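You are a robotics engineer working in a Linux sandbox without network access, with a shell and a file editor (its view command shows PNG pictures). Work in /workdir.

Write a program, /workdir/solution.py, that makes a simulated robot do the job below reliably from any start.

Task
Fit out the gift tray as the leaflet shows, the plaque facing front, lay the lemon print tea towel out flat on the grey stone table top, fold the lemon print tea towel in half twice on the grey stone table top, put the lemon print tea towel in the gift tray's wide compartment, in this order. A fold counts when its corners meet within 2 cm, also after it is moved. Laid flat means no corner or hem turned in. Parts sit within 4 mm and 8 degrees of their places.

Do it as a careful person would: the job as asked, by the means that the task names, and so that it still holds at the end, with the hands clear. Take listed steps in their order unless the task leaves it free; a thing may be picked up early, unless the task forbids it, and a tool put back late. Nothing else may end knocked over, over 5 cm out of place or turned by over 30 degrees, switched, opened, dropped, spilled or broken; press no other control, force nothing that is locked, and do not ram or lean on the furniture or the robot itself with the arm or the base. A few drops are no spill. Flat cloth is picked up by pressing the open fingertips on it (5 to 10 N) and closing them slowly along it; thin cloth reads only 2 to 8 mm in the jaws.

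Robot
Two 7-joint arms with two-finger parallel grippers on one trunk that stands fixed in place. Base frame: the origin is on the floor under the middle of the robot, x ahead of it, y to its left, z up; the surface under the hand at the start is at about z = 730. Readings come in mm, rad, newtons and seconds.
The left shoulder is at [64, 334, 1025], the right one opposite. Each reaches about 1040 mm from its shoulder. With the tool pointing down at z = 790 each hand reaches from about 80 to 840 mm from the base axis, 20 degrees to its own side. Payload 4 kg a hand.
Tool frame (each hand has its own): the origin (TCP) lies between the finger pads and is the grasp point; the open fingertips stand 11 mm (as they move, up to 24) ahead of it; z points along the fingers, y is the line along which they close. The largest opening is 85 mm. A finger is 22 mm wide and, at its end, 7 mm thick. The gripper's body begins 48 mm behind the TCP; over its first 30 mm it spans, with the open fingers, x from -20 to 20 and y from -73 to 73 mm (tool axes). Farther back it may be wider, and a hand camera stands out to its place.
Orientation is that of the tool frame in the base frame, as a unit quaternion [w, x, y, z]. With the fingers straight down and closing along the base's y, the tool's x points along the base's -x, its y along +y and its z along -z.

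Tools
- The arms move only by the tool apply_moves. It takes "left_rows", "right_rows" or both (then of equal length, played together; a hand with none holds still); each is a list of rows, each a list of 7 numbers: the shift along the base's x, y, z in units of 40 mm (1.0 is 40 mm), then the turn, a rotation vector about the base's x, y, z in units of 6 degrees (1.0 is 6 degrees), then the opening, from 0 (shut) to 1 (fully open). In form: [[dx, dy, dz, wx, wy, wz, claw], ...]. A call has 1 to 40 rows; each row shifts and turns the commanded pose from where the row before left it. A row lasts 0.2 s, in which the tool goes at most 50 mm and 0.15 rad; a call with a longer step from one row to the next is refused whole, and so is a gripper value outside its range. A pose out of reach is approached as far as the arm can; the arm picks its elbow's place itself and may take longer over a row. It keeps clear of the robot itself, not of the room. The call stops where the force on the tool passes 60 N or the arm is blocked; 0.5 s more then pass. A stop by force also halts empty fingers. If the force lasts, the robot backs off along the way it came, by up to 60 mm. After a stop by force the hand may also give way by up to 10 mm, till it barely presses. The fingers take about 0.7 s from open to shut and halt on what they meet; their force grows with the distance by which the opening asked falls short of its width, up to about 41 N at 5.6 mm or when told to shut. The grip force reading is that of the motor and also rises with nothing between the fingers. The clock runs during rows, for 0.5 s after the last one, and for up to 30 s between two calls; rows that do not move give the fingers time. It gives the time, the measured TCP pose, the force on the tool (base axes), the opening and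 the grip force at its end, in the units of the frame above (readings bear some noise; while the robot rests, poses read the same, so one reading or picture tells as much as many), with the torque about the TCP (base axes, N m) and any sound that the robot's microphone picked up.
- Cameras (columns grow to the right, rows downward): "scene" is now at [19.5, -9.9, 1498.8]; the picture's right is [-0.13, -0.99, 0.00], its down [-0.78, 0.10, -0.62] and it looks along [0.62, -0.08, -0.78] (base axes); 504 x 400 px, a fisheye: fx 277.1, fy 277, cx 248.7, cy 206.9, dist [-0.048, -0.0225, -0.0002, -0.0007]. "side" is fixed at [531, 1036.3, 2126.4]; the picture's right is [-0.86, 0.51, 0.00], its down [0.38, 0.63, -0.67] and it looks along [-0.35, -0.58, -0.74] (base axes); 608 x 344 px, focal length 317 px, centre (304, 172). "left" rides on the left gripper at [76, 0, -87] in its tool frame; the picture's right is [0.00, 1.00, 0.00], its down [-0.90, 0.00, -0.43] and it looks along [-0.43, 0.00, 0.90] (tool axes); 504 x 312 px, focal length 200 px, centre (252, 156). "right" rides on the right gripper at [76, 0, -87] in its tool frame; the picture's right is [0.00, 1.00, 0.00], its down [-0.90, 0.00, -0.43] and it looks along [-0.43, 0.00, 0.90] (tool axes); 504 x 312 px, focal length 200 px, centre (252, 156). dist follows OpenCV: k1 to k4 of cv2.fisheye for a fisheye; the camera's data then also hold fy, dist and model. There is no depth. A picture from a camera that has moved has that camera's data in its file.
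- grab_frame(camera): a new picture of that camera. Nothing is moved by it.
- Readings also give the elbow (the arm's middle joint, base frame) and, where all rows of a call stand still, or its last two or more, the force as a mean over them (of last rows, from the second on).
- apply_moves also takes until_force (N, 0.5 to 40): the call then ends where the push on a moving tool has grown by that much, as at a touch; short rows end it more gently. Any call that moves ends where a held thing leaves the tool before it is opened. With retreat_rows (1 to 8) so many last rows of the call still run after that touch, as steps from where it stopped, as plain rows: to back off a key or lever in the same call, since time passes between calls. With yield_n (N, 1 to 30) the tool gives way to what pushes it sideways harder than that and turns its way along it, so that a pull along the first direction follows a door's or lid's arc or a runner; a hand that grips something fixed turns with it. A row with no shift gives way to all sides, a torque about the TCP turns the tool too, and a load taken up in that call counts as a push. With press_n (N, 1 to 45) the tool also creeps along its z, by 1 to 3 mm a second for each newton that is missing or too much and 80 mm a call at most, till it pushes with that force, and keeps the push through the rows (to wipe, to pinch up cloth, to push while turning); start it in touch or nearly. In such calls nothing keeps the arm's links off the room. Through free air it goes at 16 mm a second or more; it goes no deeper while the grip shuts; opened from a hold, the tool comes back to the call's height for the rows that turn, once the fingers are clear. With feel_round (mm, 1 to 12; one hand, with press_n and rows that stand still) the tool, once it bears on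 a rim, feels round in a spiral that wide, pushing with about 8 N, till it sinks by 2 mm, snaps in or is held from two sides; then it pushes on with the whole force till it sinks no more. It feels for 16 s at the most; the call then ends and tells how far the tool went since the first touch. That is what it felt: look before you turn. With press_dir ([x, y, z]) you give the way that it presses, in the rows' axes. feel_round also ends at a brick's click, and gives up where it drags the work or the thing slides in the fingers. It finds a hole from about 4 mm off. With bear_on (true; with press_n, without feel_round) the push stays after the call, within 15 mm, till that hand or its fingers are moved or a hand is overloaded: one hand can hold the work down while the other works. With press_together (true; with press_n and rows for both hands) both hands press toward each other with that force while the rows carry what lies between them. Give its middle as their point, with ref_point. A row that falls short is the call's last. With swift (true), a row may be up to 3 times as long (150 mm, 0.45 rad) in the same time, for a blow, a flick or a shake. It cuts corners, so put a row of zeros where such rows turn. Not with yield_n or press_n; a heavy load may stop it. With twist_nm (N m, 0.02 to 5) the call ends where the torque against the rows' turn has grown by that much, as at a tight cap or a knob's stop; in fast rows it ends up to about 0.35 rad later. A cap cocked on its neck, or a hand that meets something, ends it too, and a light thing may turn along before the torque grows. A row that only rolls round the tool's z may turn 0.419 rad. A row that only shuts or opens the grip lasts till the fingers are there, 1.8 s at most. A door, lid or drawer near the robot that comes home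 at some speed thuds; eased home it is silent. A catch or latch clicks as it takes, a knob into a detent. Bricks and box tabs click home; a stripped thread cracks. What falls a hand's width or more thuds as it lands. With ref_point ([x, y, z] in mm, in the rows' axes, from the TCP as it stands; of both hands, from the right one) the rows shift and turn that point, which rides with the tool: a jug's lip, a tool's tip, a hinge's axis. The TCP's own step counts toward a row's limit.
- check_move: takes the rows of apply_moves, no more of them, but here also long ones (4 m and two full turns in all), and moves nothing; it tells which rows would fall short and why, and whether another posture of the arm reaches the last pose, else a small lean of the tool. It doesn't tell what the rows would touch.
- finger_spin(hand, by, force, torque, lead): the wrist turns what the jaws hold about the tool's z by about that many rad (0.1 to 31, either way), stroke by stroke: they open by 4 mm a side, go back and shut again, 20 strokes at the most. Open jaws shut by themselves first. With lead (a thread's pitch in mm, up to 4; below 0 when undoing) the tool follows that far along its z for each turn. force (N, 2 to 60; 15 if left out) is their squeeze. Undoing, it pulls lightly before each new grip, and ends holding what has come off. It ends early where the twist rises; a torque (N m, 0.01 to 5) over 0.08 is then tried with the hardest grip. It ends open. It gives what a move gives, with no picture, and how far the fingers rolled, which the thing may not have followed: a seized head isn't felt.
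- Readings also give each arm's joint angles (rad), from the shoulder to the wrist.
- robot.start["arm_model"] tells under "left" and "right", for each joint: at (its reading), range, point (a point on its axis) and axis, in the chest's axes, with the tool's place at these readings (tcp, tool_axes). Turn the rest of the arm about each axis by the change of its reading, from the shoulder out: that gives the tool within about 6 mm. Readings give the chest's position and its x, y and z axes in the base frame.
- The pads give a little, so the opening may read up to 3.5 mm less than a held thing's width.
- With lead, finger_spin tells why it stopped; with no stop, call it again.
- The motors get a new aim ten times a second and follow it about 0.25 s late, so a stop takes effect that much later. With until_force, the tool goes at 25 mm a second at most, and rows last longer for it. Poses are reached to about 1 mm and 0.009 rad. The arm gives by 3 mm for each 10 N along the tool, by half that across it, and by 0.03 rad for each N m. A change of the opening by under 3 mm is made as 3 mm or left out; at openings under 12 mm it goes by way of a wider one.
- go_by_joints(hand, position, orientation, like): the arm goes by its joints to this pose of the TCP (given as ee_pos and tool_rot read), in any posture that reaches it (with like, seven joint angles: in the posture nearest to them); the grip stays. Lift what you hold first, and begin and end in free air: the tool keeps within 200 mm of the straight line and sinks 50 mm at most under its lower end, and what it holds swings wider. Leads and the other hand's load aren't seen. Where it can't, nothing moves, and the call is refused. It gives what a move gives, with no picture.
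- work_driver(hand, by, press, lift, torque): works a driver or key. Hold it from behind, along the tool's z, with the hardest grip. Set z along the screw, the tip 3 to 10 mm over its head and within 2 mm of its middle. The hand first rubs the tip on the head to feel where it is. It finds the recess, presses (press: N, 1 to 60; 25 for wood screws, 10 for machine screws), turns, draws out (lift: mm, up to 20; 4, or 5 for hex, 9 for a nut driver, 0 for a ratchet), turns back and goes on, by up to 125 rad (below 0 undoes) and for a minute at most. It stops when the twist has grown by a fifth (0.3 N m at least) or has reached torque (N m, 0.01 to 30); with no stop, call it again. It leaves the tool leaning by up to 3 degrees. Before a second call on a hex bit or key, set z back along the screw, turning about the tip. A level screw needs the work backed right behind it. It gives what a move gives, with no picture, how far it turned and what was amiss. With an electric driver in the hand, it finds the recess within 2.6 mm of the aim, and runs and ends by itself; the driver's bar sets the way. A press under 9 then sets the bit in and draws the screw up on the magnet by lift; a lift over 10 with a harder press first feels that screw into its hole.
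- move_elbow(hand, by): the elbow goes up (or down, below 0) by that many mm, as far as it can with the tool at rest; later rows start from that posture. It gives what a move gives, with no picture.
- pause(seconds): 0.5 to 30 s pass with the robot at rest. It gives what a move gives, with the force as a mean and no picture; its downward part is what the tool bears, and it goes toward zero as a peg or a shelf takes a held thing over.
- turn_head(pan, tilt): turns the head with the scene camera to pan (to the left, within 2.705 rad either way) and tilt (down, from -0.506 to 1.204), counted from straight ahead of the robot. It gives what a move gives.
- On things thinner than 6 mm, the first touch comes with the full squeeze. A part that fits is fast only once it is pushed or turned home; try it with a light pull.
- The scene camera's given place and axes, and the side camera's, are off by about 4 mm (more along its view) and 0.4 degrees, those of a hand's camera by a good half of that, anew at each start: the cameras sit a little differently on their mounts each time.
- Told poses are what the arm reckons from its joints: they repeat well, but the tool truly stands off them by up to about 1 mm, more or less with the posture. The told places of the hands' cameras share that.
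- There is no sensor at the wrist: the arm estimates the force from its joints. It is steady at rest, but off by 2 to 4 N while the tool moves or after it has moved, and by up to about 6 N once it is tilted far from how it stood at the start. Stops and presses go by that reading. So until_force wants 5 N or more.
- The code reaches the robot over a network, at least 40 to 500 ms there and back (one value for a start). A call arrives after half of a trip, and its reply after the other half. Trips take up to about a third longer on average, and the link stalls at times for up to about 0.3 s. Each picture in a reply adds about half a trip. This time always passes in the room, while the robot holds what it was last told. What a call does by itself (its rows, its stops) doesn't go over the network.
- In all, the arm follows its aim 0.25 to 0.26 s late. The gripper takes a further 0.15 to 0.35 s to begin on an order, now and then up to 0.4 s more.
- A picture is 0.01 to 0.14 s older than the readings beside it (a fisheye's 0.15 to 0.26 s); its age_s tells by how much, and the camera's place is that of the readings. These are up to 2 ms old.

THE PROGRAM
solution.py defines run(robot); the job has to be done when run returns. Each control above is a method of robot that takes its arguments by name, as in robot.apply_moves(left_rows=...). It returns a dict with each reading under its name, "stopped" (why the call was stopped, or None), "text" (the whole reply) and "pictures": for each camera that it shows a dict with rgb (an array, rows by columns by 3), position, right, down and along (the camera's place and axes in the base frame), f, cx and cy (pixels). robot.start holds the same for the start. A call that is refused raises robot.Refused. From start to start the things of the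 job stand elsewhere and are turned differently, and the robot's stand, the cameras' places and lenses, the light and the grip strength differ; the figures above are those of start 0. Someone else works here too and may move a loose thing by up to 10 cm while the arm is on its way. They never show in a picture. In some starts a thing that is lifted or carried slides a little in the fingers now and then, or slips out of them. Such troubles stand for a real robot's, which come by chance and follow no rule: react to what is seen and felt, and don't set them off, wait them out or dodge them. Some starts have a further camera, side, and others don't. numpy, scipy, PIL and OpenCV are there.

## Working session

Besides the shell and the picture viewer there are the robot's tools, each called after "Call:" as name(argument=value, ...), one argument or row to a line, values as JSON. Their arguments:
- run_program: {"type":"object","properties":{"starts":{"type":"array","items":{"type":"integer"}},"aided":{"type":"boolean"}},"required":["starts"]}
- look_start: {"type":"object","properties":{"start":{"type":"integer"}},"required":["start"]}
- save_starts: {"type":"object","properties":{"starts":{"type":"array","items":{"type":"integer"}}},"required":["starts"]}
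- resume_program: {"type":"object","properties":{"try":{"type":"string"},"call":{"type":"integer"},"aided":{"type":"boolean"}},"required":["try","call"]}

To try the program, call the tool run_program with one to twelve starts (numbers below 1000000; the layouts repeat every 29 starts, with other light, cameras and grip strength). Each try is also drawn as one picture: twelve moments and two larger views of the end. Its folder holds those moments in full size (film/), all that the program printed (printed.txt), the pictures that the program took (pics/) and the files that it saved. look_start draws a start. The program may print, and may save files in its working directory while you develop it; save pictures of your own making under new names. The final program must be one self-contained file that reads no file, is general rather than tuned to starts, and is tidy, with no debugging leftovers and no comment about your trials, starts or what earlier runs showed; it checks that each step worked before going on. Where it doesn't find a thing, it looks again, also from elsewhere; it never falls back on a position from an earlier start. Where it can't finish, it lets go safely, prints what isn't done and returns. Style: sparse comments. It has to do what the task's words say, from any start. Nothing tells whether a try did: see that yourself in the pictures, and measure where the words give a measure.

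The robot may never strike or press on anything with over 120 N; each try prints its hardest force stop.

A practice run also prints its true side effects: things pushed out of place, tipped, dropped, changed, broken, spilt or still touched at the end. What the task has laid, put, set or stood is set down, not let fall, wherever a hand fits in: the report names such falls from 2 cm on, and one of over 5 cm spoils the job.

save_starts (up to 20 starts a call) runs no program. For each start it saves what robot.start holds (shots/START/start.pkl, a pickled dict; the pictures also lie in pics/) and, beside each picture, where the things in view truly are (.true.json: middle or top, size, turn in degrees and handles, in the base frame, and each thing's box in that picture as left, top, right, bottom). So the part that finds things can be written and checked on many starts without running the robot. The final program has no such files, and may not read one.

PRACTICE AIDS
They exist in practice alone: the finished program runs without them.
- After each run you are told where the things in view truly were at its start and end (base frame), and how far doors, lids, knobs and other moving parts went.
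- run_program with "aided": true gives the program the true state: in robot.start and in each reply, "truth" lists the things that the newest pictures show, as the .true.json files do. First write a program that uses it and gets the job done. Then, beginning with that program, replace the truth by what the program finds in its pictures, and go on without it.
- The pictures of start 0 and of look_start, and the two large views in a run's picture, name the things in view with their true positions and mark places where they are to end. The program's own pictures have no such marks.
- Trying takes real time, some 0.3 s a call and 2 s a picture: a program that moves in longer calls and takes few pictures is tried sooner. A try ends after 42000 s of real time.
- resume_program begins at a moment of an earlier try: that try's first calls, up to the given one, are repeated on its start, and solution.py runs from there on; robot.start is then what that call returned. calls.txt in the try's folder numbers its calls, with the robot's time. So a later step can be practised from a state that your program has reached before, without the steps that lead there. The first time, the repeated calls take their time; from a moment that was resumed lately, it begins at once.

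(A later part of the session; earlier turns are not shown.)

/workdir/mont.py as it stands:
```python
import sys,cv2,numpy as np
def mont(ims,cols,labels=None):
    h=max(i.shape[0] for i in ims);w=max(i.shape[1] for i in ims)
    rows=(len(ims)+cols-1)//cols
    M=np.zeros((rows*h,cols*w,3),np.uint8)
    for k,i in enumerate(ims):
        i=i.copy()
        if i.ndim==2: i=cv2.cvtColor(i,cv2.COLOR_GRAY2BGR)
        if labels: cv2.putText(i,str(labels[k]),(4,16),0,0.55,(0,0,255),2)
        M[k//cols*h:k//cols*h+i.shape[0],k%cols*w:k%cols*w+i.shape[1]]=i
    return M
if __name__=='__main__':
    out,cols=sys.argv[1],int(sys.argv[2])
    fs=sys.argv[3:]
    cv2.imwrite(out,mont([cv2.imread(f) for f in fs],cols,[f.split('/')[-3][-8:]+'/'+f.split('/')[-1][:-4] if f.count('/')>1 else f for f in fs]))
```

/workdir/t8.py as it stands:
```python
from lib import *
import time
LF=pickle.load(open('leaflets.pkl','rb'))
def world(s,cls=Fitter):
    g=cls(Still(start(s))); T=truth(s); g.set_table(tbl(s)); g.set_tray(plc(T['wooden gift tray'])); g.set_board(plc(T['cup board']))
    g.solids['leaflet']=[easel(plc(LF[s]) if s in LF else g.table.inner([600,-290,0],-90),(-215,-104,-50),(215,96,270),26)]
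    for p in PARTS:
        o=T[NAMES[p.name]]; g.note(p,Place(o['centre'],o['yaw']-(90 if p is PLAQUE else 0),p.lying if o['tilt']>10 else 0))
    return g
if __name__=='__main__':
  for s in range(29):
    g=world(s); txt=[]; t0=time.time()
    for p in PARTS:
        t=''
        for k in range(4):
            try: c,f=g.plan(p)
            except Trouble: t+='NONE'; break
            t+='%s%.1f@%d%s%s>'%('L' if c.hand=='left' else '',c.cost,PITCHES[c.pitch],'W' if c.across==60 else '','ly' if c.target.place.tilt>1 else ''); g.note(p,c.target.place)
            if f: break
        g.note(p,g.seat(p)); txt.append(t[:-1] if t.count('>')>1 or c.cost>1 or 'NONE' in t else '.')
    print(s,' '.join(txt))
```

```bash
cd /workdir && cat src/g_scene.py src/s_slide.py
```

```text
LEVEL = 730.0
TABLE_DEEP, TABLE_HALF = 800.0, 600.0
TABLE_EDGES = np.vstack([edge([0, -560, 0], [0, 560, 0], [-1, 0, 0], 29), edge([30, TABLE_HALF, 0], [700, TABLE_HALF, 0], [0, 1, 0], 16)])
LEAFLET_EDGES = np.vstack([edge([-195, -96, 3], [195, -96, 3], [0, -135, -262], 10),
                           edge([-210, -85, 24], [-210, 20, 228], [-1, 0, 0], 8), edge([210, -85, 24], [210, 20, 228], [1, 0, 0], 6)])
BOARD_HALF, BOARD_TOP = np.array([85.0, 140.0]), 8.0
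BOARD_EDGES = rectangle(6 * UP, BOARD_HALF, (22, 14))
TRAY_FLOOR, INSERT_TOP, TRAY_TOP = 6.0, 18.0, 36.0
RINGS = {"blue": (100, -98), "yellow": (100, -40), "green": (100, 18), "orange": (100, 76)}
RING_RADIUS = 23.2
SLOT, GROOVES = (100, 116), (54, 0)
TRAY_EDGES = np.vstack([np.r_[at(ring, INSERT_TOP) + RING_RADIUS * direction(a), -direction(a)]
                        for ring in RINGS.values() for a in range(0, 360, 10)])
HUES = {"blue": (238, 42, 0.18), "green": (115, 42, 0.18), "yellow": (53, 13, 0.4), "orange": (29, 12, 0.66),
        "wood": (27, 14, 0.25)}


def likeness(colour, name, saturation=None):
    """From 0 to 1: how much each pixel has the named colour."""
    if name == "brown":
        r, g, b = np.moveaxis(np.log(cv2.GaussianBlur(colour, (0, 0), 0.8) + 0.03), -1, 0)
        return ramp(r - g, 0.09, 0.21) * ramp(r - 2 * g + b - 0.06 * np.maximum(r, -1), -0.04, 0.04) * ramp(g - b, -0.04, 0.04)
    hue, width, least = HUES[name]
    least = saturation or least
    hsv = cv2.cvtColor(colour, cv2.COLOR_RGB2HSV)
    return ramp(-abs(wrap(hsv[..., 0] - hue)), -1.2 * width, -0.8 * width) * ramp(hsv[..., 1], least - 0.1, least + 0.1)


def stone(colour):
    light, yellow, red = tints(colour)
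    return ramp(-np.hypot(yellow, 3 * red), -0.45, -0.08) * ramp(light, 0.35, 0.8)


def remounted(pic, mount):
    """The picture with its camera shifted (mm) and turned (degrees) in its own axes."""
    axes = np.array([pic["right"], pic["down"], pic["along"]])
    right, down, along = Rotation.from_rotvec(np.radians(mount[3:])).as_matrix() @ axes
    return dict(pic, position=pic["position"] + mount[:3] @ axes, right=right, down=down, along=along)


class Surveyor(Seer):
    """Finds the table and what stands on it."""

    def __init__(self, robot):
        super().__init__(robot)
        self.table = Place([250, -250, LEVEL], 0)
        self.tray = self.board = None
        self.mount = np.zeros(6)

    def frame(self, camera):
        pic = super().frame(camera)
        return remounted(pic, self.mount) if camera == "right" else pic

    def gaze(self, target):
        line = target - self.robot.start["pictures"]["scene"]["position"]
        self.call("turn_head", pan=float(np.radians(heading(line))), tilt=float(min(np.arctan2(-line[2], norm(line[:2])), 1.2)))
        return self.frame("scene")

    def table_in(self, pics):
        views, base = [(pic, stone(pic["colour"])) for pic in pics], Place(LEVEL * UP, 0)
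        guesses = grid_of(np.arange(100, 450, 25), np.arange(-750, 400, 25), np.arange(-21, 22, 3))
        guess = best_of(contrast(views, base, TABLE_EDGES[::2], 35), guesses)
        guess, _ = climb(contrast(views, base, TABLE_EDGES, 16), guess, (12, 12, 1.5), 2)
        place, _, fits = snapped(views, Place(at(guess, LEVEL), guess[2]), TABLE_EDGES, (24, 14))
        return place if min(fits.any(0)[:29].sum(), fits.any(0)[29:].sum()) > 5 else None

    def set_table(self, place):
        """The table stands in a corner of the room; in front of it, the side wall has a door."""
        self.table = place
        self.solids["room"] = [box(place, (-2000, -1500, -800), (2000, -TABLE_HALF, 2000)),
                               box(place, (-2000, -1500, -800), (-80, 160 - TABLE_HALF, 2000)),
                               box(place, (TABLE_DEEP - 40, -1500, -800), (2000, 2000, 2000))]

    def leaflet_in(self, pics):
        views = [(pic, np.log(np.clip(ndimage.grey_closing(pic["colour"][..., 0], 5), 0.7, 2))) for pic in pics]
        guesses = grid_of(np.arange(420, 721, 20), np.arange(-440, 441, 20), np.arange(-130, -49, 8))
        guess = best_of(contrast(views, self.table, LEAFLET_EDGES, 18), guesses)
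        guess, _ = climb(contrast(views, self.table, LEAFLET_EDGES, 14), guess, (8, 8, 3), 1)
        guess, score = climb(contrast(views, self.table, LEAFLET_EDGES, 7), guess, (6, 6, 2), 2)
        return Place(self.table.out(at(guess, 0)), self.table.yaw + guess[2]), score

    def tray_in(self, pic):
        """Looks for the row of coloured rings; a ring with its part in it counts half."""
        middle = on_level(pic, [pic["cx"], 0.75 * pic["cy"]], self.floor())
        sheet = Sheet(Place(middle, 0), (-330, -330), (330, 330), 3)
        colour, seen = sheet.draw([pic], INSERT_TOP)
        radius = 3 * np.hypot(*np.mgrid[-11:12, -11:12])
        ring, around = abs(radius - 19.5) < 3.5, abs(radius - 29) < 3.5
        maps = [cv2.filter2D(likeness(colour, name, 0.35) * seen, -1, ring / ring.sum() - around / around.sum()) for name in RINGS]
        maps = [np.minimum(m, 0.6) * cv2.filter2D(stone(colour) * seen, -1, around / around.sum()) for m in maps]
        best = (-np.inf,)
        for yaw in range(0, 360, 2):
            shifts = Place([0, 0, 0], yaw).out([at(ring, 0) for ring in RINGS.values()]) / sheet.step
            total = sum(np.roll(m, -np.round(shift[:2]).astype(int), (0, 1)) for m, shift in zip(maps, shifts))
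            best = max(best, (total.max(), total.argmax(), yaw))
        return self.tray_near(pic, Place(sheet.point(np.unravel_index(best[1], seen.shape)), best[2]))

    def tray_near(self, pic, place):
        return snapped([(pic, pic["colour"].min(-1))], place, TRAY_EDGES, (7, 5, 4))

    def board_in(self, pic):
        sheet = Sheet(self.table, (5, 15 - TABLE_HALF), (TABLE_DEEP - 10, TABLE_HALF - 20), 3)
        colour, seen = sheet.draw([pic], BOARD_TOP)
        seen &= self.room(sheet.points + UP, ("tray", "leaflet")) > 60
        for saturation in (0.25, 0.15):
            for blob in blobs(closed(opened((likeness(colour, "wood", saturation) > 0.5) & seen, 2), 4), 2000)[:1]:
                views, middle = [(pic, likeness(pic["colour"], "wood", saturation))], Place(sheet.points[blob].mean(0), self.table.yaw)
                guesses = grid_of(np.arange(-42, 43, 7), np.arange(-42, 43, 7), np.arange(-180, 0, 4))
                guess = best_of(contrast(views, middle, BOARD_EDGES[::2], 9), guesses)
                place, _, fits = snapped(views, Place(middle.out(at(guess, 0)), middle.yaw + guess[2]), BOARD_EDGES, (14, 8))
                if fits.mean() > 0.4:
                    return place
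        return None

    def set_tray(self, place):
        self.tray = place
        blocks = [((-150, -138), (150, 138), TRAY_FLOOR), ((58, -138), (150, 138), INSERT_TOP),
                  ((-150, -138), (-142, 138), TRAY_TOP), ((142, -138), (150, 138), TRAY_TOP),
                  ((-150, -138), (150, -130), TRAY_TOP), ((-150, 130), (150, 138), TRAY_TOP)]
        self.solids["tray"] = [box(place, (*low, -50), (*high, top)) for low, high, top in blocks]

    def follow_tray(self, pic):
        """Tells whether the tray shows about where it was."""
        place, _, fits = self.tray_near(pic, self.tray)
        if fits.mean() > 0.3:
            self.set_tray(place)
        return fits.mean() > 0.3

    def set_board(self, place):
        self.board = place
        blocks = [(-BOARD_HALF, BOARD_HALF, BOARD_TOP), ((46, -112), (74, -84), 20), ((46, 84), (74, 112), 20),
                  ((-66, 108), (10, 136), 20)]
        self.solids["board"] = [box(place, (*low, -50), (*high, top)) for low, high, top in blocks]

    def overview(self, v, u=220, yaw=0, h="right"):
        yaws = self.table.yaw + yaw + np.array([0, -15, 15, -30, 30, -45, 45, -60, 60])
        return self.look(h, self.table.out([u, v, 0]), 400, yaws, 12)

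    def find_tray(self):
        first = -380 if self.tray is None else max(self.table.into(self.tray.origin)[1], -380)
        for v, u in ((first, 190), (-300, 300), (0, 220), (380, 220)):
            pic = self.overview(v, u)
            place, _, fits = self.tray_in(pic)
            if fits.mean() > (0.6 if self.tray is None else 0.3):
                self.set_tray(place)
                return pic
        raise Trouble("the tray is not to be seen")

    def find_board(self):
        for v, u, yaw in ((385, 190, 85), (300, 280, 60), (0, 220, 0), (-380, 220, 0)):
            pic = self.overview(v, u, yaw)
            place = self.board_in(pic) or self.board
            if place:
                self.set_board(place)
                return pic
        raise Trouble("the board with the parts is not to be seen")

    def survey(self):
        """Gives a picture of the board."""
        self.park("left", 55)
        scenes = []
        for pan in (-20, 0, -45):
            scenes.append(self.gaze(at(560 * direction(pan), LEVEL)))
            table = self.table_in(scenes)
            if table:
                break
        else:
            raise Trouble("the table is not to be seen")
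        self.set_table(table)
        pics = [self.find_tray()]
        scenes.append(self.gaze(table.out([400, -150, 0])))
        pics.append(self.find_board())
        scenes.append(self.frame("scene"))
        self.set_table(snapped([(pic, stone(pic["colour"])) for pic in pics], table, TABLE_EDGES, (30, 12, 8))[0])
        self.leaflet = self.leaflet_in(scenes)[0]
        self.solids["leaflet"] = [easel(self.leaflet, (-215, -104, -50), (215, 96, 270), 26)]
        self.calibrate(pics[0])
        pic = remounted(pics[1], self.mount)
        self.set_board(self.board_in(pic) or self.board)
        return pic

    def calibrate(self, overview):
        """Learns how the right camera sits on its mount by looking at the rings with the hand turned several ways."""
        p, pics = self.tray.out([45, 0, 125]), [overview]
        yaws = sorted(self.tray.yaw + np.arange(0, 360, 90), key=lambda yaw: wrap(yaw - self.arm["right"].azimuth(p)))
        for yaw in yaws:
            if self.cost("right", p, tool(yaw), JAW) < 2.5:
                self.travel("right", p, tool(yaw))
                pics.append(self.frame("right"))
        marks, rings = [], TRAY_EDGES[:, :3] + RING_RADIUS * TRAY_EDGES[:, 3:]
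        for pic in pics:
            _, points, fits = self.tray_in(pic)
            marks.append((pic, project(pic, points[fits]), rings[fits[0]]))

        def misses(x):
            tray = self.tray.inner(at(x[6:8], 0), x[8])
            spots = [on_level(remounted(pic, x[:6]), uv, self.floor() + INSERT_TOP) - tray.out(ring) for pic, uv, ring in marks]
            return np.r_[np.linalg.norm(np.vstack(spots), axis=1) - RING_RADIUS - x[9], x[:3] / 3, x[3:6] * 3, x[9] * 3]
        x = least_squares(misses, np.zeros(10), loss="soft_l1").x
        self.mount = x[:6]
        self.set_tray(self.tray.inner(at(x[6:8], 0), x[8]))


TIP = 23.0
BOARD_HANDLES = [((60, -98, BOARD_TOP + 2), 90)]
TRAY_HANDLES = [((-146, 0, 16), 90), ((0, 134, 16), 0), ((0, -134, 16), 0)]


def straight(start, goal, point):
    yield [Place(start.origin + t * (goal.origin - start.origin), start.yaw + t * wrap(goal.yaw - start.yaw))
           for t in np.linspace(0, 1, 5)]


def trailing(start, goal, point):
    """Courses on which a thing held at a point follows like a trailer, so that it hardly twists the jaws."""
    axle = -at(point, 0) * (115 / norm(point[:2])) ** 2
    need = goal.out(axle) - start.out(axle)
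    for delay in (0, 0.5, 1):
        yaws = start.yaw + wrap(goal.yaw - start.yaw) * np.clip(np.linspace(0, 2, 13) - delay, 0, 1)
        ways = np.array([direction(yaw + heading(point)) for yaw in (yaws[1:] + yaws[:-1]) / 2])
        lengths = ways @ np.linalg.solve(ways.T @ ways + 0.5 * np.eye(3), need)
        rest = need - lengths @ ways
        steps = lengths[:, None] * ways + unit(rest) * min(norm(rest), 15 + abs(lengths).sum() / 5) / len(ways)
        yield [Place(p, yaw).inner(-axle) for p, yaw in zip(np.cumsum([start.out(axle), *steps], 0), yaws)]


def amiss(a, b):
    """How far two places differ; below 1 they count as the same."""
    return np.hypot(norm(a.origin - b.origin) / 28, wrap(a.yaw - b.yaw) / 13)


class Slider(Fitter):
    """Slides the empty board out of the way and the tray within reach of both hands, and both back again."""

    def course_cost(self, name, stops, goal):
        """Small for a short course to the goal that keeps the tray off the leaflet, the wall and what lies to its left."""
        cost = 6 * amiss(stops[-1], goal) / amiss(stops[0], goal) + sum(norm(a.origin - b.origin) for a, b in zip(stops, stops[1:])) / 200
        if name == "tray":
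            corners = np.array([stop.out(grid_of((-150, 0, 150), (-138, 0, 138), (3,))) for stop in stops + [goal]])
            gaps, reach = self.room(corners, ("room", "leaflet")).min(1), self.table.into(corners)[..., 1].max(1)
            cost += max(min(gaps[0], gaps[-1], 15) - gaps.min(), reach.max() - max(reach[0], reach[-1]) - 25, 0) / 2
        return cost

    def slide(self, name, start, goal, handles, courses):
        """Slides a thing by a handle to the goal, or half of the way where that is easier; gives its new place."""
        options, others = [], set(self.solids) - {"room", "leaflet"}
        for (point, yaw), share in product(handles, (1, 2)):
            for stops in (course[:len(course) // share + 1] for course in courses(start, goal, point)):
                base = self.course_cost(name, stops, goal)
                for side, pitch, h in product((0, 180), range(-40, 41, 10), HANDS):
                    R = tool(yaw + side, pitch)
                    way = [(stop.out(point + 11 * abs(R[2, 0]) * UP - TIP * R[:, 2]), stop.R @ R) for stop in stops]
                    cost = base + (pitch / 30) ** 2
                    if all(cost < option[0] for option in options):
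                        cost += self.cost(h, *way[0], 50, (name,), (0, 80)) + self.cost(h, *way[-1], 50, others, (0, 80))
                        options.append((cost + max(self.cost(h, *pose, 10, others) for pose in way), h, way, stops[-1]))
        cost, h, way, end = min(options, key=lambda option: option[0])
        if cost == np.inf:
            raise Trouble(f"the {name} cannot be reached")
        self.park(other(h), 30)
        self.travel(h, way[0][0] + 32 * UP, way[0][1], self.floor() + 130, 56)
        if not self.touch(h, way[0][0], 10):
            self.grip(h, 0)
        held = 3 < self.width(h) < 40
        if held:
            self.move({h: way[1:]}, step=18, swing=3)
        self.release(h)
        self.park(h, 30)
        return end if held else start

    def shift_board(self, goal):
        for attempt in range(6):
            self.set_board(self.board_in(self.gaze(self.board.origin)) or self.board)
            if amiss(self.board, goal) < 1:
                return
            self.set_board(self.slide("board", self.board, goal, BOARD_HANDLES, straight))
        raise Trouble("the board does not slide to its place")

    def shift_tray(self, goal):
        for attempt in range(6):
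            self.find_tray()
            for part in PARTS:
                self.note(part, self.seat(part))
            if amiss(self.tray, goal) < 1 + attempt / 8:
                return
            self.set_tray(self.slide("tray", self.tray, goal, TRAY_HANDLES, trailing))
        raise Trouble("the tray does not slide to its place")
```

```bash
cd /workdir && cat t15.py last.py exp_tray.py; ls runs | tail -30; cat runs/032*/printed.txt | tail -20
```

```text
from t8 import *
import sys
lean=lambda R:np.degrees(np.arccos(-.99999*R[2,2]))
class G(Folder):
    def park(s,*a): pass
    def travel(s,h,p,R,*a): s.log.append('%s%.0f'%(h[0],lean(R)))
    def touch(s,*a): return False
    def grip(s,*a,**k): pass
    def move(s,*a,**k): pass
    def width(s,h): return 6
    def release(s,h): pass
    def pinch(s,poses,*a,**k): return 6
    def carry(s,ways,*a):
        po=s.posed(ways); s.log.append('c%.1f/%.0f'%(s.way_cost(ways),max(lean(R) for h in po for p,R in po[h])))
    def let_go(s,*a): pass
    def find_tray(s): pass
    def course_cost(s,n,stops,goal):
        stops[-1].info=(min(s.room(st.out(grid_of((-150,0,150),(-138,0,138),(3,))),('room','leaflet')).min() for st in stops),min(s.fold_place().into(st.out(grid_of((-150,150),(-138,138),(3,))))[:,1].max()*-1-112 for st in stops)); return super().course_cost(n,stops,goal)
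    def slide(s,n,*a):
        e=super().slide(n,*a)
        if n=='tray' and min(e.info)<20: s.log.append('(%d,%d)'%e.info)
        return e
class C:
    def __init__(s,pl,a,b): s.q=pl.out(np.array([[-a,-b,0],[a,-b,0],[a,b,0],[-a,b,0]])/2)
    def quad(s): return s.q
    def rim(s,p,i): return p
for s in range(29):
    g=world(s,G); g.log=[]
    try:
        for p in PARTS: g.note(p,g.seat(p))
        home=g.board; goal=g.table.inner([625,g.table.into(home.origin)[1],0],-90); [g.set_board(g.slide('board',g.board,goal,BOARD_HANDLES,straight)) for k in range(3) if norm(g.board.origin-goal.origin)>1]; g.choose_bed()
        if len(sys.argv)>1: g.first_fold(C(g.bed,SHORT,LONG)); g.second_fold(C(g.fold_place(),SHORT,LONG/2))
        home=g.tray; g.log.append('T'); g.shift_tray(g.serving_place()); g.put_in_tray(C(g.fold_place(),SHORT/2,LONG/2)); g.shift_tray(home)
    except Trouble as e: g.log.append(str(e))
    print(s,*g.log,end=' | ')
"""last.py [cols scale]: log and fingertip zooms of the newest run"""
import sys,glob,cv2,os,subprocess
from mont import mont
d=sorted(glob.glob('runs/0*'))[-1]; print(d,subprocess.getoutput('date +%H:%M')); print(''.join(l[:170].rstrip().replace(', ',',')+'\n' for l in open(d+'/out.txt')))
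fs=sorted([f for f in glob.glob(d+'/pics/*.png') if not os.path.basename(f).startswith('000')],key=lambda f:int(os.path.basename(f).split('_')[0]))[int(sys.argv[3]) if len(sys.argv)>3 else 1:]
sc=float(sys.argv[2]); crop=lambda f:cv2.imread(f)[115:285,142:362] if 'scene' in f else cv2.imread(f)[100:270,142:362]
cv2.imwrite('v/a.png',mont([cv2.resize(crop(f),None,fx=sc,fy=sc,interpolation=cv2.INTER_CUBIC) for f in fs],int(sys.argv[1]),[os.path.basename(f)[:5] for f in fs]))
def tdiff(g,part,pl):
    o=thing(g,NAMES[part.name])
    if pl is None or o is None: return None
    d=pl.into(o['centre']) if not part.round else np.array(o['centre'])-pl.origin
    return '%s%s'%(L(d),' tilt%d/%.0f'%(o['tilt'],pl.tilt) if o['tilt']>2 or pl.tilt>2 else '')
def tag(*t): LOG[-1][2]['tag']=tuple((x.origin,x.R) if isinstance(x,Place) else x for x in t)
class TrayDev:
    def take_stock(s,pic,parts):
        LOG[-1][2]['mount']=s.mount; super().take_stock(pic,parts); bad=[p.name for p in parts if p not in s.places or thing(s,NAMES[p.name]) and norm(s.places[p].origin-thing(s,NAMES[p.name])['centre'])>5]
        if bad: P('stock',bad)
    def plan(s,part):
        c,f=super().plan(part); P(part.name,c.hand[0],'cost %.1f'%c.cost,PITCHES[c.pitch],'w%.0f'%c.across,'seat' if f else 'bench%.0f'%c.target.place.tilt,'c%d'%len(LOG)); return c,f
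    def confirmed(s,pic,part,place,*a):
        tag('near',part.name,place); r=super().confirmed(pic,part,place,*a)
        if r is None: f,sc=s.fitted([pic],part,place); P('    unconfirmed %.2f'%sc,L(f.origin-place.origin),'true',tdiff(s,part,place))
        return r
    def sighted(s,c,o):
        r=super().sighted(c,o); P('    see',tdiff(s,c.part,r)); return r
    def insert(s,c):
        n=len(LOG); r=super().insert(c); P('    down',r,L(s.pos('right')[2]-c.end()[0][2]),[k for e in LOG[n:] for k in('press_n','feel_round') if k in e[1]]); return r
    def is_seated(s,part):
        r=super().is_seated(part); tag('after',part.name); o=thing(s,NAMES[part.name])
        P('    seated',r,*((L(plc(thing(s,'wooden gift')).into(o['centre'])-part.seat),o['tilt']) if o else ())); return r
    def peer(s,part,place,eye):
        r=super().peer(part,place,eye); tag('peer',part.name,place,eye); P('    peer %.2f'%r[1],tdiff(s,part,r[0])); return r
    def advance(s,part):
        try: return super().advance(part)
        except Trouble as e: P('    TROUBLE',str(e)[4:],'c%d'%len(LOG),L(s.table.into(s.pos('right')),0),s.width('right')); raise
022_start62
022_start64
022_start65
022_start66
022_start69
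022_start71
022_start76
022_start80
022_start86
023_start101
023_start102
023_start103
023_start106
023_start108
023_start111
023_start114
023_start89
023_start92
023_start96
023_start97
023_start99
024_start66
025_start66
026_start66
027_start66
028_start66
029_start66
030_start66
031_start66
032_start66
```

```bash
cd /workdir && cat runs/032*/out.txt | cut -c1-220; ls runs/032*; cat runs/032*/calls.txt | head -12; python - <<'E'
import pickle,numpy as np
L=pickle.load(open('runs/032_start66/log.pkl','rb'))
for i,e in enumerate(L[:12]):
    t=[o for o in (e[2].get('truth') or []) if 'towel' in o['name']]
    if t: print(i,e[0],np.round(t[0]['own_corners']).tolist())
print([o for o in L[1][2]['truth'] if 'towel' in o['name']])
E
cat cloths.py cl.py t8.py
```

```text
start c=1 t=614 r=4 [[400, -48, 2], [395, -48, 1], [81, -48, 1], [86, -50, 4]] 0.51 84.8 85.2
[[240.0, 170.0, 0.0], [239.0, -60.0, 0.0]]
lead c=5 t=630 r=64 [[398, -37, 3], [393, -38, 1], [81, -38, 1], [86, -40, 4]] 0.48 4.0 56.4
pinch c=9 t=636 r=118 [[375, 87, 2], [370, 87, 1], [100, 91, 1], [106, 90, 5]] 0.45 4.0 5.6
[([0.4, -2.1, 4.2], 41.5), ([-0.4, -2.3, 6.3], 26.8)] 754.0
laid c=13 t=648 r=204 [[317, 17, 6], [318, 18, 3], [316, 14, 2], [305, 16, 1]] 0.26 4.0 5.2
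    [3, 5, 5, 11, 13, 13] 754.0 [[173.0, 238.0, 23.0], [165.0, 12.0, 22.0], [316.0, 14.0, 2.0], [318.0, 239.0, 11.0]] [1.5, 3.5]
up c=17 t=652 r=225 [[317, 17, 6], [318, 18, 3], [316, 15, 2], [305, 17, 1]] 0.27 26.0 26.4
    [3, 4, 5, 11, 13, 13] 747.0 [[165.0, 240.0, 15.0], [160.0, 14.0, 16.0], [316.0, 15.0, 2.0], [319.0, 239.0, 10.0]] [0.2, 2.5]
regrip c=21 t=658 r=254 [[314, 13, 5], [313, 16, 4], [312, 13, 2], [302, 17, 1]] 0.24 4.0 5.6
    [3, 4, 4, 11, 11, 13] 751.0 [[188.0, 11.0, 8.0], [314.0, 13.0, 5.0], [324.0, 236.0, 11.0], [186.0, 240.0, 2.0]] [1.3, 6.5]
laid c=25 t=670 r=341 [[307, 9, 6], [319, 18, 2], [317, 14, 1], [301, 14, 1]] 0.26 4.0 3.6
    [5, 9, 12, 16, 16, 18] 754.0 [[180.0, 241.0, 7.0], [179.0, 11.0, 12.0], [317.0, 14.0, 1.0], [314.0, 240.0, 1.0]] [1.2, 6.5]
up c=29 t=675 r=371 [[311, 11, 6], [321, 20, 2], [320, 15, 1], [304, 16, 1]] 0.27 26.0 26.4
    [5, 10, 11, 14, 16, 17] 751.0 [[166.0, 238.0, 13.0], [156.0, 22.0, 12.0], [320.0, 15.0, 1.0], [315.0, 241.0, 1.0]] [1.4, 1.9]
press c=33 t=679 r=391 [[311, 11, 6], [321, 20, 2], [320, 15, 1], [304, 16, 1]] 0.27 26.0 0.0
    [5, 10, 11, 14, 16, 17] 751.0 [[166.0, 238.0, 13.0], [152.0, 19.0, 1.0], [320.0, 15.0, 1.0], [315.0, 241.0, 1.0]] [1.8, 1.9]
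end c=36 t=681 r=401 [[311, 11, 6], [321, 20, 2], [320, 15, 1], [304, 16, 1]] 0.27 26.0 0.0
    [5, 10, 11, 14, 16, 17] 751.0 [[166.0, 238.0, 13.0], [152.0, 18.0, 2.0], [320.0, 15.0, 1.0], [315.0, 241.0, 1.0]] [1.9, 0.0]
calls.txt
film
film.png
log.pkl
out.txt
pics
printed.txt
solution.py
1 8.6 s apply_moves
2 9.9 s apply_moves
3 11.3 s turn_head
4 11.4 s grab_frame
5 14.7 s apply_moves
6 15.8 s move_elbow
7 18.9 s apply_moves
8 20.3 s apply_moves
9 20.4 s grab_frame
10 21.8 s turn_head
11 22.0 s grab_frame
12 27.0 s apply_moves
0 grab_frame [[668.0, -111.0, 732.0], [663.0, -111.0, 731.0], [349.0, -121.0, 731.0], [354.0, -123.0, 734.0]]
1 apply_moves [[668.0, -111.0, 732.0], [663.0, -111.0, 731.0], [349.0, -121.0, 731.0], [354.0, -123.0, 734.0]]
2 apply_moves [[668.0, -111.0, 732.0], [663.0, -111.0, 731.0], [349.0, -121.0, 731.0], [354.0, -123.0, 734.0]]
3 apply_moves [[668.0, -112.0, 732.0], [663.0, -112.0, 731.0], [349.0, -121.0, 731.0], [354.0, -123.0, 734.0]]
4 apply_moves [[666.0, -100.0, 733.0], [661.0, -101.0, 731.0], [349.0, -111.0, 731.0], [354.0, -113.0, 734.0]]
5 apply_moves [[666.0, -100.0, 733.0], [661.0, -101.0, 731.0], [349.0, -111.0, 731.0], [354.0, -113.0, 734.0]]
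6 apply_moves [[639.0, 23.0, 732.0], [634.0, 23.0, 731.0], [364.0, 18.0, 731.0], [370.0, 18.0, 735.0]]
7 grab_frame [[639.0, 23.0, 732.0], [634.0, 23.0, 731.0], [364.0, 18.0, 731.0], [370.0, 18.0, 735.0]]
8 grab_frame [[639.0, 23.0, 732.0], [634.0, 23.0, 731.0], [364.0, 18.0, 731.0], [370.0, 18.0, 735.0]]
9 apply_moves [[639.0, -47.0, 733.0], [632.0, -44.0, 732.0], [630.0, -48.0, 731.0], [615.0, -46.0, 731.0]]
10 apply_moves [[583.0, -49.0, 736.0], [584.0, -48.0, 733.0], [582.0, -52.0, 732.0], [571.0, -50.0, 731.0]]
11 grab_frame [[583.0, -49.0, 736.0], [584.0, -48.0, 733.0], [582.0, -52.0, 732.0], [571.0, -50.0, 731.0]]
[{'name': 'lemon print tea towel', 'centre': [505.0, -14.0, 732.0], 'corners': [[348.0, 96.0, 742.0], [349.0, -121.0, 731.0], [668.0, -111.0, 732.0], [654.0, 107.0, 736.0]], 'top_z': 744.0, 'own_corners': [[668.0, -111.0, 732.0], [663.0, -111.0, 731.0], [349.0, -121.0, 731.0], [354.0, -123.0, 734.0]], 'lies_open': 0.51}]
from t8 import *
import re
def cloths(run,sel=None):
    """(n, g, cloth, true corners) for each cloth view of a run"""
    s=int(run.split('start')[1].split('_')[0]); g,F=replay(run,Folder); L=pickle.load(open(f'runs/{run}/log.pkl','rb')); idx=[i+1 for i,e in enumerate(L) if e[0]=='grab_frame']
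    for n,h,c in re.findall(r'S(\d+)([lr]) .*? c=(\d+)',open(f'runs/{run}/out.txt').read()):
        if sel and int(n) not in sel: continue
        j=idx.index(int(c)); S=L[int(c)-1][2]['state']; js=[j]
        while len(js)<3 and F[js[0]-1][0][0]==h and all(e[0]!='apply_moves' or list(e[1])==[F[j][0]+'_rows'] and e[2][F[j][0]+'_ee_pos'][2]>870 for e in L[idx[js[0]-1]:idx[js[0]]]) and idx[js[0]]-idx[js[0]-1]<4: js.insert(0,js[0]-1)
        g.set_table(Place(*S['table'])); g.set_tray(Place(*S['tray'])); g.set_board(Place(*S['board'])); g.solids["leaflet"]=[easel(Place(*S['leaflet']),(-215,-104,-50),(215,96,270),26)]
        g.grey={k:np.array(v) for k,v in S['grey'].items()}; g.bed,g.run_out=Place(*S['bed']),S['run_out']
        pics=[unburnt(remounted(prep(g,F[k]),np.array(S['mount'])*(h=='r'))) for k in js]; g.aim={x:g.pose(x) for x in HANDS}; g.pics=pics
        sheet=Sheet(g.table,(-40,-340),(620,640),1.5); allowed=(g.room(sheet.points+2*UP)>0)|(g.table.into(sheet.points)[...,0]<1)
        T=[t for e in L[:int(c)] for t in e[2].get('truth') or [] if 'towel' in t['name']]
        yield int(n),g,Cloth(sheet,*sheet.draw(pics,3),allowed),np.array(T[-1]['own_corners']) if T else []
def show(c,tc=(),half=190,scale=1):
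    im=np.clip(c.colour*150,0,255).astype(np.uint8)[...,::-1].copy(); im[~c.seen]//=3; ix=lambda p:tuple(int(v) for v in np.round(c.sheet.index(p)[::-1]))
    for p,h in zip(c.outline,c.hemmed):
        if not h: cv2.circle(im,ix(p),1,(255,0,255),-1)
    for n in c.tips: cv2.circle(im,ix(n.tip),7,(0,0,255) if n.true else (255,255,255),1)
    for p in tc: cv2.drawMarker(im,ix(p),(0,0,0),cv2.MARKER_TILTED_CROSS,9,1)
    return im,ix,lambda im:cv2.resize(cv2.getRectSubPix(im,(2*half,int(1.6*half)),tuple(map(float,ix(c.box()[0].origin))))[::-1,::-1],None,fx=scale,fy=scale,interpolation=cv2.INTER_AREA)
import pickle,sys,glob
d=glob.glob('runs/'+sys.argv[1]+'*')[0]; a,b=int(sys.argv[2]),int(sys.argv[3]); H=sys.argv[4:] or ['right']
L=pickle.load(open(d+'/log.pkl','rb'))
for i,(n,A,r,t) in enumerate(L[a-1:b],a):
    if n!='grab_frame': print(i,n[:5],[k[:6] for k in A],len(A.get('right_rows',A.get('left_rows',[]))),r['time'],'r%.0f'%t,*[(r[h+'_ee_pos'],r[h+'_gripper_width'],r[h+'_grasp_force'],r[h+'_contact_force']) for h in H],(r['stopped'] or '')[8:60])
from lib import *
import time
LF=pickle.load(open('leaflets.pkl','rb'))
def world(s,cls=Fitter):
    g=cls(Still(start(s))); T=truth(s); g.set_table(tbl(s)); g.set_tray(plc(T['wooden gift tray'])); g.set_board(plc(T['cup board']))
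    g.solids['leaflet']=[easel(plc(LF[s]) if s in LF else g.table.inner([600,-290,0],-90),(-215,-104,-50),(215,96,270),26)]
    for p in PARTS:
        o=T[NAMES[p.name]]; g.note(p,Place(o['centre'],o['yaw']-(90 if p is PLAQUE else 0),p.lying if o['tilt']>10 else 0))
    return g
if __name__=='__main__':
  for s in range(29):
    g=world(s); txt=[]; t0=time.time()
    for p in PARTS:
        t=''
        for k in range(4):
            try: c,f=g.plan(p)
            except Trouble: t+='NONE'; break
            t+='%s%.1f@%d%s%s>'%('L' if c.hand=='left' else '',c.cost,PITCHES[c.pitch],'W' if c.across==60 else '','ly' if c.target.place.tilt>1 else ''); g.note(p,c.target.place)
            if f: break
        g.note(p,g.seat(p)); txt.append(t[:-1] if t.count('>')>1 or c.cost>1 or 'NONE' in t else '.')
    print(s,' '.join(txt))
```

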